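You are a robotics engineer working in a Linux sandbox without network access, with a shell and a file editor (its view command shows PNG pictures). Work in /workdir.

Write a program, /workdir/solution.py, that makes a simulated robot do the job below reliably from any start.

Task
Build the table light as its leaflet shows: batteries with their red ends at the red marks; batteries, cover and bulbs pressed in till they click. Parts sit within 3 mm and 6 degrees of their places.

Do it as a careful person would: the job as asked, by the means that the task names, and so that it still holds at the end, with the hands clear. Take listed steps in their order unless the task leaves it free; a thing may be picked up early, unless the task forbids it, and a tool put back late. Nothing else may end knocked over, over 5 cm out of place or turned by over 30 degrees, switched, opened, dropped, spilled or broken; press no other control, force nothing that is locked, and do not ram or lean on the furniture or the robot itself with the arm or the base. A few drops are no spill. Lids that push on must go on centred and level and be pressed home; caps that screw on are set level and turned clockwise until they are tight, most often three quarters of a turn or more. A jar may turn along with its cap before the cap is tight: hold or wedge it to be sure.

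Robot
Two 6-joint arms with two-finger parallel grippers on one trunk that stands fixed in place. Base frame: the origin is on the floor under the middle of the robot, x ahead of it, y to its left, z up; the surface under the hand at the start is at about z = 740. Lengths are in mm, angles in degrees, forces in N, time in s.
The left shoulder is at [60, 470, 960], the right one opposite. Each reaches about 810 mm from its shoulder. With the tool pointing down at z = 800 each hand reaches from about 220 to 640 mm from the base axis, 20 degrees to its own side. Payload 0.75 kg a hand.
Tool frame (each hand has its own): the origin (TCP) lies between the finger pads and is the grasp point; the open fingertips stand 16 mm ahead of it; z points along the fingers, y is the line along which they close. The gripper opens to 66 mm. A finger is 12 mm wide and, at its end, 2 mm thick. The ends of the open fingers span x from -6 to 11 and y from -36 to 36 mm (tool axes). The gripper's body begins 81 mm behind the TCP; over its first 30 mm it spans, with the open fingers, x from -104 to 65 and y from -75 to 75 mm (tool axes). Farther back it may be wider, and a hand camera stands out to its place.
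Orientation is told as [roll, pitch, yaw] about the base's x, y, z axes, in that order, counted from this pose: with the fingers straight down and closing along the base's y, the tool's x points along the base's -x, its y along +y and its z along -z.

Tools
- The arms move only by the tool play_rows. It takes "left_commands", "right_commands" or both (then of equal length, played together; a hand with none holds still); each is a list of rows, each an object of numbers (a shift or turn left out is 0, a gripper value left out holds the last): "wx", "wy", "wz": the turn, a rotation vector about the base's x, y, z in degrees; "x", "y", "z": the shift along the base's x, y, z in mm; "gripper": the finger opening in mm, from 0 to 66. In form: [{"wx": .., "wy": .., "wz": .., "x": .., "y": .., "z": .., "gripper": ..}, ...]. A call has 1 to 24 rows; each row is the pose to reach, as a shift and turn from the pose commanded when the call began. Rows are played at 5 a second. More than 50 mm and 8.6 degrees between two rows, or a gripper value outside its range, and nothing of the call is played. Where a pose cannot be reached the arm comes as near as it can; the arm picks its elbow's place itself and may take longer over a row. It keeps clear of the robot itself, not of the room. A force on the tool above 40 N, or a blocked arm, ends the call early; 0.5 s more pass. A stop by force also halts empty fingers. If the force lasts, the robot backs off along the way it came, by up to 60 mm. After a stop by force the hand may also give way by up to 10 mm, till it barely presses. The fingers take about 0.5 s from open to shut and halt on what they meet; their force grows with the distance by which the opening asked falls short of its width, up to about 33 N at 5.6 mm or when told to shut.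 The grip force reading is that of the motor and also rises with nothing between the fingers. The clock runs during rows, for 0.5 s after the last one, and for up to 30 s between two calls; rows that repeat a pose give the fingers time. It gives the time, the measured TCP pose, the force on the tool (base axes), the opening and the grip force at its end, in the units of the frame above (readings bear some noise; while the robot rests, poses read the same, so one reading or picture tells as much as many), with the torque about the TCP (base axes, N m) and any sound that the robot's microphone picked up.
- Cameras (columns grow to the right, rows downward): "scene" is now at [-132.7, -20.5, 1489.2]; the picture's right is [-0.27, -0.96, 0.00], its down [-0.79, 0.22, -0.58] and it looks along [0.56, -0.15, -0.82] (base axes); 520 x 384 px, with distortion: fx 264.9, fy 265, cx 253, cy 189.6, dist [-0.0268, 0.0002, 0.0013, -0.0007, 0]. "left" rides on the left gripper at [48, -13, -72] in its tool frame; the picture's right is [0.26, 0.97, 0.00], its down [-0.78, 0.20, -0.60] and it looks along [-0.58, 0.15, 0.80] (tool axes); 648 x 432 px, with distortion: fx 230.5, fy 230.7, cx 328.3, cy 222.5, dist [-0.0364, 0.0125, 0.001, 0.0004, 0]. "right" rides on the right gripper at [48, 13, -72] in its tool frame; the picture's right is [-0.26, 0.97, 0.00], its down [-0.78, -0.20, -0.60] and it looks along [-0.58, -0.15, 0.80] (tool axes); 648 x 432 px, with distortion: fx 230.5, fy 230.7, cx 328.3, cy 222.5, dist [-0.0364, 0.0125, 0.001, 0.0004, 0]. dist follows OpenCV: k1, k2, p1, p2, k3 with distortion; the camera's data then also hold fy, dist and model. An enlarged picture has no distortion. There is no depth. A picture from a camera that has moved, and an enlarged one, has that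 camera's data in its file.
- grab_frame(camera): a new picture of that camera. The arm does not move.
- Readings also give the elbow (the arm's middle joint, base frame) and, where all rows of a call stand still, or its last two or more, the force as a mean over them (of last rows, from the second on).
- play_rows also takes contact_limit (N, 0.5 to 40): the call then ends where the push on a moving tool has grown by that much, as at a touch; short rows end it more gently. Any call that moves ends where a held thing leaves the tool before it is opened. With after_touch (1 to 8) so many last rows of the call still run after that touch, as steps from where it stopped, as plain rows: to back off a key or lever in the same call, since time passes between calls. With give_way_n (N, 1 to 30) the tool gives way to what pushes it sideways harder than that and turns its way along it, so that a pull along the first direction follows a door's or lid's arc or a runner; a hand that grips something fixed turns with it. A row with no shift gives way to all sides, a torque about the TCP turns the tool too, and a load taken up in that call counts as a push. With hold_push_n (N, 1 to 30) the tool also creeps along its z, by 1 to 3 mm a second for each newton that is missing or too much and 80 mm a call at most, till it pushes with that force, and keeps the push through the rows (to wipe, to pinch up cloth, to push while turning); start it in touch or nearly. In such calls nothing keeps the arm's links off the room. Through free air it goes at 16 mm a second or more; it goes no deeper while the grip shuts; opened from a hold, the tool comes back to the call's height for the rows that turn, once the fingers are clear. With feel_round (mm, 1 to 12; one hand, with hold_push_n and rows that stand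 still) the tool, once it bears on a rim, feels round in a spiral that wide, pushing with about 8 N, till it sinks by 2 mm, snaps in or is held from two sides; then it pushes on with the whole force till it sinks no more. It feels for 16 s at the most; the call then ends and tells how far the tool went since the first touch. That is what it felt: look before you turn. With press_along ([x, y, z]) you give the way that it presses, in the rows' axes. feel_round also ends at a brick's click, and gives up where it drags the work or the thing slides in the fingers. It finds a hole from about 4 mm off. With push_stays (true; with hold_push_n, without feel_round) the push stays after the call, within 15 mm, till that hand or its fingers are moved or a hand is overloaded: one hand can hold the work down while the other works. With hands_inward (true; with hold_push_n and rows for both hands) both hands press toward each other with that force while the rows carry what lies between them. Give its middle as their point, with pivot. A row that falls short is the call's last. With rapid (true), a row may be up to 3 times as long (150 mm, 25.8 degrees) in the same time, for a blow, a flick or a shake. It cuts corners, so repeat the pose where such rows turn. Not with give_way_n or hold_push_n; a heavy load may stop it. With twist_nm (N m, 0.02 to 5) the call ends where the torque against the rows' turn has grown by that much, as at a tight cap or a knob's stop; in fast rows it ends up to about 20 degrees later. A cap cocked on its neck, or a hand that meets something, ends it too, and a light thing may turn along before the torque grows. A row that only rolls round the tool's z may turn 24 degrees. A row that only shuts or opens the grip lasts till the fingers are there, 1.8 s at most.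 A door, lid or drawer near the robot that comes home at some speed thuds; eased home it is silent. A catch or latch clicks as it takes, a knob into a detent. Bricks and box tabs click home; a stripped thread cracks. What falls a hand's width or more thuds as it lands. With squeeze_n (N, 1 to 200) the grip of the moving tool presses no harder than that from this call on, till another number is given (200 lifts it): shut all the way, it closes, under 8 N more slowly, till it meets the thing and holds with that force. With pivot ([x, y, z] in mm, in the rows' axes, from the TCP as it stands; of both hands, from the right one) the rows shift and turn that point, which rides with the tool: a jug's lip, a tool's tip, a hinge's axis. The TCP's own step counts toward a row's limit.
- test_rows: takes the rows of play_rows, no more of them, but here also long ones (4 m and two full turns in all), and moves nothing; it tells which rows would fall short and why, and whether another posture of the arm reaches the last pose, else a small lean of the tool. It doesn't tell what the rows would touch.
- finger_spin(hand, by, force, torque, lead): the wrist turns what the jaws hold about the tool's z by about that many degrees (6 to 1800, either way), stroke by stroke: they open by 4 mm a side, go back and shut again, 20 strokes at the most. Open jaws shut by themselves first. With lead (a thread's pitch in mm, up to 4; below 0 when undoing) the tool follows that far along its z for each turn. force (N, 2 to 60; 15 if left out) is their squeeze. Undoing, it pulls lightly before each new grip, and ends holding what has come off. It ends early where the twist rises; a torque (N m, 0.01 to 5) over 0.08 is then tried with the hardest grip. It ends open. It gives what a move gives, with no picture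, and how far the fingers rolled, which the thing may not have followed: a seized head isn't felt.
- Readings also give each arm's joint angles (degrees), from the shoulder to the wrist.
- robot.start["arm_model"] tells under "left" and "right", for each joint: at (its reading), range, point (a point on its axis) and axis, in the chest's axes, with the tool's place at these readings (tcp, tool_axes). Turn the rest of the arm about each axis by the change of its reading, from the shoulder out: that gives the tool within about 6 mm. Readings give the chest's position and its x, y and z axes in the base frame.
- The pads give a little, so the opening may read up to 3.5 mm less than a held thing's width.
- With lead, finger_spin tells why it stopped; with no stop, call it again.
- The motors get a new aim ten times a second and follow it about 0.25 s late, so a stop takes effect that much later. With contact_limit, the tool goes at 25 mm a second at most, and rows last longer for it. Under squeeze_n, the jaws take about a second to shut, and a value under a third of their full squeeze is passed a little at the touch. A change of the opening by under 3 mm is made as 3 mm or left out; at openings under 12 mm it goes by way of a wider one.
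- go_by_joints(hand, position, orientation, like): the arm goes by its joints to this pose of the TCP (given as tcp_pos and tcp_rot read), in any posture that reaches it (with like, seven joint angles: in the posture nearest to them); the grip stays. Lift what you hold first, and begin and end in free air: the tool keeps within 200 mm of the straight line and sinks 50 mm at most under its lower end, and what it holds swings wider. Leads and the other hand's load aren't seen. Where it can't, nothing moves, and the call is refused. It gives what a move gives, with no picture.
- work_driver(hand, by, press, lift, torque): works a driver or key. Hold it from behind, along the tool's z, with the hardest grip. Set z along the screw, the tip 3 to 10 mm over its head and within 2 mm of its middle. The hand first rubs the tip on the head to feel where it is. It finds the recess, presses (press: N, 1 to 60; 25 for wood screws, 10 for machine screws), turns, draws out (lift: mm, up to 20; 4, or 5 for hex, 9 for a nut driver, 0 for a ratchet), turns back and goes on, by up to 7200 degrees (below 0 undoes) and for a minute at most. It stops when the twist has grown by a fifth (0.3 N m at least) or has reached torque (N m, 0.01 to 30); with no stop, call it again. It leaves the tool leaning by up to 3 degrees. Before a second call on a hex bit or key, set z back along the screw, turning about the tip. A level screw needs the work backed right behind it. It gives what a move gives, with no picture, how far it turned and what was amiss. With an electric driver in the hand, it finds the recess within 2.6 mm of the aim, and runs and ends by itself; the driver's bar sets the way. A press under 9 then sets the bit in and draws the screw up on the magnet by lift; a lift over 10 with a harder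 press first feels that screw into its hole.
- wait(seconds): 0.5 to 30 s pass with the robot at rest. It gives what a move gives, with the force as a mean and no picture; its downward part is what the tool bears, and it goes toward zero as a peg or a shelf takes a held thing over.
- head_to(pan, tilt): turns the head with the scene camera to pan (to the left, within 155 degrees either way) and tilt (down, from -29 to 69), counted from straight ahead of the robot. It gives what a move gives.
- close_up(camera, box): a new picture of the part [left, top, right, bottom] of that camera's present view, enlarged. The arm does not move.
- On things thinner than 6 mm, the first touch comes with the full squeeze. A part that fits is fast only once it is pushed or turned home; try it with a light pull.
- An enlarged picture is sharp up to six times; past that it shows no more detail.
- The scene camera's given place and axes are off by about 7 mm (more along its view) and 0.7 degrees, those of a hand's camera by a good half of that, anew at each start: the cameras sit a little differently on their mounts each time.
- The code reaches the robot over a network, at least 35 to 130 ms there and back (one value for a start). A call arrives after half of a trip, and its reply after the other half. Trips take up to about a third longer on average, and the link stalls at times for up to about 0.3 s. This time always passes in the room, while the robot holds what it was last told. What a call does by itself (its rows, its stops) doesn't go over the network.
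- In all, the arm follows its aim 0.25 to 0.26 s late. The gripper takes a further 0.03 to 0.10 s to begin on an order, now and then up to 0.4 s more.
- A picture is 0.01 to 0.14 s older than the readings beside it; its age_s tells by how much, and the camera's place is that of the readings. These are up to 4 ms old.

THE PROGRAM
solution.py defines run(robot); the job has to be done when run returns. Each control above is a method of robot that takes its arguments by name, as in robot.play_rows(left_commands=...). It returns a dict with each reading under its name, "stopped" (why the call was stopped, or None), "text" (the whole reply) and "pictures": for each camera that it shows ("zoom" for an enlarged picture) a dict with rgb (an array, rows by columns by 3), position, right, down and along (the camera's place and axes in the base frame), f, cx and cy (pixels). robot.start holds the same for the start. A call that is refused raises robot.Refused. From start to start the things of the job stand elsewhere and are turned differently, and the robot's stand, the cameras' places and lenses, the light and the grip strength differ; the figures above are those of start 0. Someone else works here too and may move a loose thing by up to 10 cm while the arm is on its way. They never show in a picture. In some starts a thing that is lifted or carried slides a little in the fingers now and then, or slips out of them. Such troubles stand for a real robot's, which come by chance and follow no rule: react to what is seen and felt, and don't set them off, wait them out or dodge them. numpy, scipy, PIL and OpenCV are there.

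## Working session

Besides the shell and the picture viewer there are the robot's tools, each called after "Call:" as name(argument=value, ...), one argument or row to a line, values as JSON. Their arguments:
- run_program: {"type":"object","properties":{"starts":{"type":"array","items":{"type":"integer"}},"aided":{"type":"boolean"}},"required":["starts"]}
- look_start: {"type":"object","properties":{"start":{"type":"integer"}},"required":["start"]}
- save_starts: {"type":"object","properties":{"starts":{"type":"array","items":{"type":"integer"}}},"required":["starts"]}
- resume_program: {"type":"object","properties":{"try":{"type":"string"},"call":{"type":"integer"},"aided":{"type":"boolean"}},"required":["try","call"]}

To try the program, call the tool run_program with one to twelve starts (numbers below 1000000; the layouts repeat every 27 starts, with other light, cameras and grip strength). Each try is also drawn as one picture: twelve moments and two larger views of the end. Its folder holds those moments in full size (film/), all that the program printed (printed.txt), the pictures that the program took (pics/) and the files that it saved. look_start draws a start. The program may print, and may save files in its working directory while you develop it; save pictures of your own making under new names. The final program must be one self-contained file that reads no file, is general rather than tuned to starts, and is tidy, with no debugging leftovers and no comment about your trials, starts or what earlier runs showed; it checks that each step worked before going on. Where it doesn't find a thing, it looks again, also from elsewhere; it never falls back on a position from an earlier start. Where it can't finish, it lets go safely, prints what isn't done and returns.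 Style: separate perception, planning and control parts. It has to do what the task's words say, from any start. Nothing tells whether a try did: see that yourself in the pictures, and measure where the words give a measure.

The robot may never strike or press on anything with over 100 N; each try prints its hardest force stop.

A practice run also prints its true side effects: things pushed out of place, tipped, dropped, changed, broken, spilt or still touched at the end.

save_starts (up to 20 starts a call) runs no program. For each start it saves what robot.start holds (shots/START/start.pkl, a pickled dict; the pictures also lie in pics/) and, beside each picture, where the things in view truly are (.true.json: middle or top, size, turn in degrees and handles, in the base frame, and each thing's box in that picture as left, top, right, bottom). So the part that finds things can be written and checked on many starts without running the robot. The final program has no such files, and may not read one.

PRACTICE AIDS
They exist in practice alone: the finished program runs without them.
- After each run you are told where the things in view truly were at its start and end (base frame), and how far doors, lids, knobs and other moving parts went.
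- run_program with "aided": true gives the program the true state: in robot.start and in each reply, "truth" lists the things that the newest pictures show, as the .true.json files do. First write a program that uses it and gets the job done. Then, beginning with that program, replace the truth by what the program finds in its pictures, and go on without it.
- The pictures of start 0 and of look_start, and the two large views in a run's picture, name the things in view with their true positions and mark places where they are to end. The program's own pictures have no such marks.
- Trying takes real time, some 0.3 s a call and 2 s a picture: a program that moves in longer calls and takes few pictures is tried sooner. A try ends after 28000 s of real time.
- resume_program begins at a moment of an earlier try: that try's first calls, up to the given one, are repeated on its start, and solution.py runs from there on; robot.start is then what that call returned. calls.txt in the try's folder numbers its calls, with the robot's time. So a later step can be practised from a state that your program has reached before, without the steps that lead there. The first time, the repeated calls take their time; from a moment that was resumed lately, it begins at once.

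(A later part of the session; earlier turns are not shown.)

```bash
cd /workdir && wc -l src/*.py && cat tools/build.sh
```

```text
    70 src/a_geom.py
   222 src/b_shapes.py
    84 src/c_things.py
   139 src/d_arm.py
   242 src/e_track.py
   125 src/f_calib.py
    99 src/g_eyes.py
   141 src/h_paint.py
   314 src/i_find.py
    73 src/i_gauge.py
   122 src/i_world.py
   138 src/j_room.py
   417 src/k_plan.py
   200 src/m_control.py
   308 src/n_scout.py
   506 src/o_build.py
  3200 total
#!/bin/sh
# build.sh [LIMIT seconds] [state file to resume from] [extra file]: sources + practice harness -> solution.py
cd /workdir; (cat src/*.py; echo "MAXBAD=${MAXBAD:-6}; LIMIT=${1:-2400}; RESUME='$2'"; cat exp/dog.py $3) > solution.py; python3 -m py_compile solution.py
```

```bash
cd /workdir && cat src/o_build.py
```

```text
# ======================================================================================
# Control, part 3: picking parts up and putting them in place
# ======================================================================================

PADS = np.array([PAD_X, 0.0, 10.0])
HOME = 2.1  # how far over its place a part may be seen when it is down
ENTERING_PUSHES = ((3.0, 0.0), (7.0, 0.0), (5.0, 3.0))  # newtons, and mm of stirring
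SEATING_PUSHES = (3.0, 8.0, 15.0)
CLICK_PUSHES = (0.2, 0.45, 0.66)  # as shares of the fingers' squeeze: beyond that a part slides
TOP_PUSHES = (8.0, 20.0, 29.0)
# For a push on a part's top: how far below that the fingers' ends meet it, and their opening.
TOP_GRIPS = {"battery": (-1.0, 6.0), "cover": (-2.0, 12.0), "bulb": (9.0, 0.0)}
# Where a part is aimed in each attempt, in mm along the camera's sight and across it.
AIMS = [(0, 0), (0, 0), (1.3, 0), (-1.3, 0), (0, 1.3), (0, -1.3)]


class Lost(Trouble):
    """A thing is not where it should be."""

    def __init__(self, thing, why):
        super().__init__(f"{thing.name}: {why}")
        self.thing = thing


class Misfit(Trouble):
    """A part goes home in a seat, but does not click there."""


def centred(hold, planned):
    """A part's pose in the tool frame once the pads have drawn it to their middle and squared it."""
    error = twist_between(planned, hold, PADS)
    return twist_pose(error * [1, 0, 1, 0.3, 1, 0.3], PADS) @ planned


def take_hold(arm, tool, grip, opening):
    """Lowers the open hand from above to the tool pose and grips. Gives the joints' sag, and
    leaves the hand open and above again if that fails."""
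    up = way_in(tool)
    arm.glide(shifted(tool, 28 * up), opening=opening)
    sag, free, goal = arm.sag, arm.force, apply(tool, PADS)
    over = arm.close_in(PADS, goal, 1.1, up)
    if 2 < over < 8 and (arm.force - free) @ up < 5:
        arm.play([arm.lowered(arm.aim, over)] * 2)
    blocked = (apply(arm.tool, PADS) - goal) @ up > 3.5
    if not blocked:
        arm.set_opening(0, squeeze_n=grip.squeeze)
    note('grip', miss=twist_between(tool, arm.tool), width=arm.width, f=arm.force, ff=arm.reply[arm.hand + '_finger_force'])  #D
    if blocked or not grip.width - 5 < arm.width < grip.width + 3:
        arm.set_opening(opening, squeeze_n=FULL_SQUEEZE)
        arm.glide(shifted(tool, HOVER * up), 9, sag)
        raise Trouble("the fingers met something on the way down" if blocked else "the grip missed")
    return sag


class Carry:
    """One part in one hand, from its pick to its release."""

    def __init__(self, crew, planner, move):
        self.crew, self.planner, self.bench, self.move = crew, planner, planner.bench, move
        self.part, self.arm, self.hold, self.release = move.part, move.arm, None, FULL_OPENING
        self.origin, self.aimed = None, move.tool  # the spot from which the part was taken; the tool's last goal

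    @property
    def holding(self):
        return self.arm.load is not None and self.arm.width > self.move.grip.width - 6

    @property
    def grip(self):
        """The grip as it has turned out."""
        return Grip(inv(self.hold), self.move.grip.width, self.move.grip.squeeze, 0.0)

    def inspect(self):
        """Measures the part from close by and suits the move to that; gives by how much higher than
        on the map the hand sees it."""
        failed = []
        for _ in range(4):
            move, part = self.move, self.part
            self.arm = arm = move.arm
            self.crew.travel(arm, self.planner.look_posture(move, failed), self.bench.obstacles(), FULL_OPENING)
            view = self.crew.eyes.from_hand(arm, part.centre + (part.reach + 14) * directions(30))
            T0 = part.T  #D
            if not gauge_loose(part, view, self.bench):
                if failed:
                    raise Lost(part, "not found where it was")
                failed.append(arm.q)
                continue
            over = self.bench.settle(part, view.eye)
            self.move = self.planner.revised(move) or move
            note('inspect', d=twist_between(T0, part.T, part.centre), over=over, grip=rotvec(TOOL_DOWN @ self.move.grip.T[:3, :3]), w=self.move.grip.width, open=self.move.opening, cost=self.move.cost)  #D
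            if self.move is move:
                raise Trouble(f"{part.name}: out of reach where it is")
            if self.move.arm is arm and np.linalg.norm(twist_between(move.tool, self.move.tool)[3:]) < 28:
                break
        self.arm = self.move.arm
        return over

    def pick(self):
        over = self.inspect()
        arm, part, move = self.arm, self.part, self.move
        self.aimed = tool = shifted(move.tool, over * UP)
        up = way_in(tool)
        self.crew.travel(arm, arm.posture_for(shifted(tool, HOVER * up)), self.bench.obstacles(), move.opening)
        self.origin = Spot(part.T)
        sag = self.take(shifted(part.T, over * UP), inv(move.tool) @ part.T, move.opening)
        arm.glide(shifted(arm.tool, HOVER * up), 9, sag)
        self.look()

    def take(self, T, hold, opening):
        """Grips the part, which is at T, so that it sits about as planned; gives the joints' sag."""
        sag = take_hold(self.arm, T @ inv(hold), self.move.grip, opening)
        self.hold = centred(inv(self.arm.tool) @ T, hold)
        self.arm.load = apply(self.hold, self.part.corners)
        return sag

    def look(self, spot=None, known=None):
        """Measures how the part sits in the hand; with a spot, gives its pose as its guide shows it."""
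        arm, part, bench = self.arm, self.part, self.bench
        part.T = arm.tool @ self.hold
        if not self.holding:
            raise Lost(part, "it slipped out of the fingers")
        points, guide = part.centre + (part.reach + 6) * directions(30), spot and spot.guide
        if guide:
            points = np.vstack([points, spot.T[:3, 3] + 32 * directions(20)])
        view = self.crew.eyes.from_hand(arm, points, 0.55 if guide in (bench.base, bench.tray) else 0.3)
        fit = gauge_held(part, view, arm.tool, bench.sight_blockers(but=part))
        note('held', view, [Thing(part.name, part.shape, fit.T)], share=fit.share, n=fit.count, d=twist_between(self.hold, inv(arm.tool) @ fit.T, PADS), w=arm.width)  #D
        if fit.share > 0.45:
            self.hold = inv(arm.tool) @ fit.T
        part.T, arm.load = arm.tool @ self.hold, apply(self.hold, part.corners)
        if spot:
            return self.sight(spot, view, known) if guide else like(part.shape, spot.T, part.T)

    def sight(self, spot, view, known=None):
        """The pose of the spot as the view shows its guide; the map of the base follows that.
        Where the guide is all but hidden, a pose that is known from before is kept."""
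        bench, guide = self.bench, spot.guide
        seen = gauge_guide(guide, view, bench.sight_blockers(but=guide))
        note('guide', view, [Thing(guide.name, guide.shape, seen.T), self.part], bench.sight_blockers(but=guide), share=seen.share, n=seen.count, d=twist_between(guide.T, seen.T, spot.T[:3, 3]))  #D
        if known is not None and seen.count < 55:
            return like(self.part.shape, known, self.part.T)
        if seen.share < 0.5 or seen.count < 20:
            raise Lost(guide, "not found where it was")
        target = like(self.part.shape, seen.T @ spot.local, self.part.T)
        if guide is bench.base:
            bench.move_base(seen.T)
        elif spot.seat:
            bench.move_base(shifted(bench.base.T, apply(seen.T, guide.middle) - guide.centre))
        return target

    def put(self, spot):
        target = self.bring_over(spot)
        if spot.guide:
            self.insert(spot, target)
        else:
            self.lay_down(spot, target)

    def bring_over(self, spot):
        """Carries the part to above the spot, anew if either turns out to have shifted."""
        arm, part = self.arm, self.part
        for _ in range(3):
            plan = self.planner.put_pose(arm, part, spot, self.grip)
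            if plan is None:
                raise Trouble(f"{part.name}: it cannot be put there as it sits in the fingers")
            self.aimed, self.release = plan
            self.crew.travel(arm, arm.posture_for(shifted(self.aimed, spot.hover * UP)), self.bench.obstacles(but=part))
            target = self.look(spot)
            if np.linalg.norm(twist_between(self.aimed, target @ inv(self.hold))) < 14:
                return target
        raise Trouble(f"{part.name}: it keeps shifting")

    @property
    def lead(self):
        """The point of the part that has to find its way in, in the tool frame."""
        upright = isinstance(self.part.shape, Turned) and abs(self.part.T[2, 2]) > 0.9
        return apply(self.hold, np.zeros(3) if upright else self.part.middle)

    def goal(self, target, height):
        """Where the lead is when the part is so high over the target."""
        return apply(target @ inv(self.hold), self.lead) + height * UP

    def height_over(self, target):
        return (apply(self.arm.tool, self.lead) - self.goal(target, 0))[2]

    def line_up(self, spot, target):
        """Turns the part as it has to be on its way down to just over the spot; gives the target
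        as it is seen from there."""
        arm, part = self.arm, self.part
        arm.glide(shifted(target, (spot.clear + 13) * UP) @ inv(self.hold))
        target = self.look(spot)
        for height in (9, 6):
            target = like(part.shape, target, arm.tool @ self.hold)
            if np.linalg.norm(twist_between(arm.tool @ self.hold, target)[3:]) > min(1.5, 55 / part.reach):
                arm.glide(shifted(target, (spot.clear + height) * UP) @ inv(self.hold))
        return target

    def insert(self, spot, target):
        arm, part, heard = self.arm, self.part, self.arm.clicks
        for along, across in AIMS:
            target = self.line_up(spot, target)
            sight = unit((target[:3, 3] - apply(arm.tool, arm.mount[:3, 3])) * [1, 1, 0])
            target, sag = shifted(target, along * sight + across * np.cross(UP, sight)), arm.sag
            arm.close_in(self.lead, self.goal(target, spot.entry + 2), spot.tolerance)
            note('lined', miss=twist_between(target, arm.tool @ self.hold), f=arm.force, q=arm.q)  #D
            hold = self.hold
            self.push_in(spot, target, heard)
            arm.relax(sag)
            if spot.clicks and arm.clicks > heard:
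                break
            slid = max(-self.height_over(target), 0.0)
            self.hold = inv(arm.tool) @ shifted(arm.tool @ self.hold, slid * UP)
            target = self.look(spot, target)
            note('seated', off=twist_between(target, part.T), home=self.is_within(target, HOME), f=arm.force, slid=slid)  #D
            misfit = spot.clicks and self.is_within(target, 0.8) and self.bench.has_choice(part, spot.seat)
            if spot.clicks and (slid > 2 or not misfit) and self.is_within(target, spot.entry - 3):
                self.push_on_top(sag)
                if arm.clicks > heard:
                    break
                self.take(part.T, hold, self.release)
                target = self.look(spot, target)
            home = self.is_within(target, HOME)
            if home and (not spot.clicks or part.refusals[spot.seat.rank] > 1):
                break
            arm.glide(shifted(arm.tool, (spot.hover - self.height_over(target)) * UP), 7, sag)
            if home:
                part.refusals[spot.seat.rank] += 1
                raise Misfit(f"{part.name}: no click here, so it is tried elsewhere")
            target = self.look(spot)
        else:
            raise Trouble(f"{part.name}: it does not go in")
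        self.let_go(sag, spot.hover)
        part.T = like(part.shape, spot.T, part.T)
        clicked = spot.clicks and arm.clicks > heard
        if not clicked:
            self.confirm(spot, target)
        if spot.seat:
            self.bench.seat(part, spot.seat)
            spot.seat.mute = spot.clicks and not clicked

    def push_in(self, spot, target, heard):
        """Sets the part on its guide with a light push and, if it enters, presses it home: till it
        is down or, if it is to click, till more clicks are heard or it slides in the fingers."""
        arm = self.arm
        arm.creep(self.lead, self.goal(target, spot.entry - 2))
        touch = arm.aim
        for newtons, stir in ENTERING_PUSHES:
            arm.press(touch, self.lead, newtons, stir)
            note('enter', N=newtons, miss=twist_between(target, arm.tool @ self.hold), f=arm.force, click=arm.clicks - heard)  #D
            if self.height_over(target) < spot.entry - 3 or arm.clicks > heard:
                break
        else:
            return
        touch = arm.lowered(touch, spot.entry - 2 - 2 * spot.clicks)
        with suppress(Trouble):
            for newtons in arm.squeeze * np.array(CLICK_PUSHES) if spot.clicks else SEATING_PUSHES:
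                if spot.clicks and arm.clicks > heard:
                    break
                arm.press(touch, self.lead, newtons)
                note('press', N=newtons, miss=twist_between(target, arm.tool @ self.hold), f=arm.force, click=arm.clicks - heard, w=arm.width)  #D
                if self.height_over(target) < (-1.0 if spot.clicks else 1.3):
                    break

    def push_on_top(self, sag):
        """Lets go of the part and presses on its top till it clicks, as the pads' friction alone
        may be too weak for that."""
        arm, part, heard = self.arm, self.part, self.arm.clicks
        below_top, opening = TOP_GRIPS[part.name]
        rise = apply(part.T, part.corners)[:, 2].max() - below_top - apply(arm.tool, FINGER_SKIN)[:, 2].min()
        tool, centre = shifted(arm.tool, rise * UP), part.centre
        self.let_go(sag, rise + 12)
        view = self.crew.eyes.from_hand(arm, centre + (part.reach + 14) * directions(30))
        gauge_loose(part, view, self.bench)
        note('topfrom', d=part.centre - centre)  #D
        tool = shifted(tool, (part.centre - centre) * [1, 1, 0])
        arm.close_in(PADS, apply(tool, PADS), 1.0)
        arm.set_opening(opening)
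        touch = arm.aim
        with suppress(Trouble):
            for newtons in TOP_PUSHES:
                if arm.clicks == heard and arm.tool[2, 3] > tool[2, 3] - 7:
                    arm.press(touch, PADS, newtons)
                    note('top', N=newtons, off=twist_between(tool, arm.tool), f=arm.force, click=arm.clicks - heard, w=arm.width)  #D
        arm.relax(sag)
        arm.set_opening(self.release)

    def is_within(self, target, height):
        """Whether the part is in its guide, and lower over the target than that."""
        off = apply(self.arm.tool, self.lead) - self.goal(target, 0)
        return off[2] < height and np.hypot(*off[:2]) < 8

    def lay_down(self, spot, target):
        arm, part = self.arm, self.part
        arm.glide(shifted(target, 12 * UP) @ inv(self.hold))
        sag = arm.sag
        arm.close_in(self.lead, self.goal(target, 0), 3.0)
        arm.press(arm.aim, self.lead, 2.0)
        arm.relax(sag)
        part.T = arm.tool @ self.hold
        self.bench.settle(part)
        self.let_go(sag, spot.hover)

    def let_go(self, sag, height):
        arm = self.arm
        arm.set_opening(self.release, squeeze_n=FULL_SQUEEZE)
        arm.load = None
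        arm.glide(shifted(arm.tool, height * way_in(arm.tool)), 8, sag)

    def confirm(self, spot, target):
        """Looks whether the part has stayed where it was put."""
        part, bench = self.part, self.bench
        view = self.crew.eyes.from_hand(self.arm, part.centre + (part.reach + 25) * directions(30), 0.5)
        target = self.sight(spot, view, target)
        if not gauge_loose(part, view, bench):
            raise Lost(part, "it did not stay where it was put")
        off = twist_between(like(part.shape, target, part.T), part.T)
        note('stayed', off=off)  #D
        if np.linalg.norm(off[:3]) > 5.5 or np.linalg.norm(off[3:]) > 7:
            raise Trouble(f"{part.name}: it sits askew")
        part.T = like(part.shape, spot.T, part.T)


# ======================================================================================
# Control, part 4: the job
# ======================================================================================

MOST_FUTILE_MOVES = 14  # in a row, without one more seat filled


class Builder:
    """Works through the leaflet's steps."""

    def __init__(self, robot):
        self.crew = Crew(robot)
        self.scout = Scout(self.crew)
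        self.steps, self.planner, self.bench = [], None, None

    def prepare(self):
        self.steps = self.scout.survey()
        self.bench = self.scout.bench
        self.planner = Planner(self.crew.arms, self.bench)

    def build(self):
        """Works on the first step that is not done, and looks the work over as each step ends."""
        least, futile, upset = len(self.bench.seats), 0, False
        while futile < MOST_FUTILE_MOVES:
            seats = next(filter(None, ([seat for seat in step if seat.part is None] for step in self.steps)), None)
            if seats is None:
                return
            checkpoint(self)  #D
            try:
                if upset:
                    self.start_afresh()
                self.work_on(seats)
                if all(seat.part for seat in seats):
                    self.scout.find_base()
                upset = False
            except Trouble as trouble:
                print(trouble)
                note('TROUBLE', why='UPSET ' + str(trouble))  #D
                futile, upset = futile + 3, True
            left = sum(seat.part is None for seat in self.bench.seats)
            least, futile = min(least, left), (futile + 1) * (left >= least)
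        raise Trouble("too many attempts")

    def start_afresh(self):
        """Empties the hands and maps the bench anew."""
        for arm in self.crew.arms:
            self.crew.retire(arm, self.bench)
        self.scout.take_stock()

    def work_on(self, seats):
        """Makes one move toward filling the seats, or recovers from its failure."""
        carry = Carry(self.crew, self.planner, self.choose(seats))
        move = carry.move  #D
        note('MOVE', part=move.part.name, at=move.part.centre.round(), arm=move.arm.hand, cost=move.cost, to=move.spot.T[:3, 3].round(), seat=bool(move.spot.seat))  #D
        try:
            carry.pick()
        except Trouble as trouble:
            if not carry.holding:
                return self.recover(carry, trouble)
        self.deliver(carry)
        self.crew.back_off(carry.arm)

    def choose(self, seats):
        """The next move; where there is none, the bench is looked over and rearranged for one."""
        planner = self.planner
        self.place_base()
        for looks_left in (2, 1, 0):
            move = planner.next_move(seats) or planner.next_move(seats, leeway=2.5)
            if not move and self.move_base(planner.best_drag(1.0, urgent=seats)):
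                move = planner.next_move(seats)
            move = move or next(filter(None, map(planner.clearing_move, planner.in_the_way(seats))), None)
            if move:
                return move
            if looks_left:
                self.scout.take_stock()
                self.place_base()
        raise Trouble(f"no way is found to bring a {seats[0].name} to its place")

    def deliver(self, carry):
        """Puts a held part where it is to go, or else where it can wait."""
        spot, searches, shifted_base = carry.move.spot, 2, False
        for _ in range(10):
            try:
                if shifted_base:
                    self.scout.find_base()
                    if spot.guide not in self.bench.sight_blockers():
                        raise Trouble(f"the {spot.guide.name} is gone")
                return carry.put(spot)
            except Trouble as trouble:
                if not carry.holding:
                    return self.recover(carry, trouble)
                print(trouble)
                note('TROUBLE', why=str(trouble))  #D
                self.crew.back_off(carry.arm)
                if not isinstance(trouble, Misfit):
                    carry.arm.misses.append(carry.aimed)
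                shifted_base = isinstance(trouble, Lost) and spot.seat is not None and searches > 0
                searches -= shifted_base
                if not shifted_base:
                    held = carry.arm, carry.part, carry.grip
                    spot = (isinstance(trouble, Misfit) and self.planner.seat_for(*held)
                            or self.planner.rest_for(*held, but=spot) or carry.origin)
        raise Trouble(f"{carry.part.name}: it cannot be put down")

    def recover(self, carry, trouble):
        """Frees the empty hand, and finds out what has become of its part."""
        print(trouble)
        note('TROUBLE', why=str(trouble))  #D
        arm = carry.arm
        dropped, arm.load = arm.load is not None, None
        if dropped:
            carry.part.T = arm.tool @ carry.hold
        self.crew.back_off(arm)
        if dropped or getattr(trouble, "thing", None) is carry.part:
            self.scout.seek(carry.part)
        elif isinstance(trouble, Lost):
            self.scout.take_stock()
        else:
            arm.misses.append(carry.aimed)

    def place_base(self):
        """Draws the base to where the arms can work on it, unless it has been found fit there."""
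        for _ in range(4):
            if self.planner.base_is_settled() or not self.move_base(self.planner.best_drag(4.0)):
                return

    def move_base(self, plan):
        """Drags the base by the plan and finds it again; tells whether there was a plan."""
        if plan is None:
            return False
        arm, grip, path = plan
        try:
            self.drag(arm, grip, path)
        except Trouble as trouble:
            print(trouble)
            note('TROUBLE', why=str(trouble))  #D
            arm.misses.append(path[0] @ grip.T)
            arm.set_opening(grip.width + 10)
            self.crew.back_off(arm)
        self.scout.find_base()
        return True

    def drag(self, arm, grip, path):
        crew, bench, opening = self.crew, self.bench, grip.width + 10
        crew.travel(arm, arm.posture_for(shifted(path[0] @ grip.T, HOVER * UP)), bench.obstacles(), FULL_OPENING)
        view = crew.eyes.from_hand(arm, apply(bench.base.T, bench.base.corners), 0.55)
        seen = gauge_guide(bench.base, view, bench.parts)
        note('dragfrom', view, [Thing('base', bench.base.shape, seen.T)], share=seen.share, d=twist_between(bench.base.T, seen.T), at=flat_place(path[0]), to=flat_place(path[-1]))  #D
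        if seen.share < 0.6:
            raise Lost(bench.base, "not found where it was")
        sag = take_hold(arm, seen.T @ grip.T, grip, opening)
        level = shifted(path, (seen.T[2, 3] - TABLE_Z) * UP) @ grip.T
        arm.follow(list(arm.posture_for(level[2::2])), speed=18)
        note('dragged', off=twist_between(level[-1], arm.tool), f=arm.force, w=arm.width)  #D
        arm.relax(sag)
        bench.move_base(arm.tool @ inv(grip.T))
        arm.set_opening(opening)
        arm.glide(shifted(arm.tool, HOVER * UP), 9, sag)

    def finish(self):
        """Lets go of what is still held, clears the hands and tells what is not done."""
        if self.bench:
            for arm in self.crew.arms:
                try:
                    self.crew.retire(arm, self.bench)
                except Trouble as trouble:
                    print(f"The {arm.hand} hand could not be parked: {trouble}")
        open_seats = [seat.name for step in self.steps for seat in step if seat.part is None]
        open_seats += [f"the click of a {seat.name}" for step in self.steps for seat in step if seat.mute]
        if not self.steps or open_seats:
            print("Not done:", ", ".join(open_seats) or "the whole light")
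        else:
            print("The light is built.")


def run(robot):
    builder = Builder(robot)
    try:
        builder.prepare()
        builder.build()
    except Exception as fault:
        print("Stopped:", fault)
        import traceback; traceback.print_exc() if not isinstance(fault, Trouble) else None  #D
    builder.finish()
```

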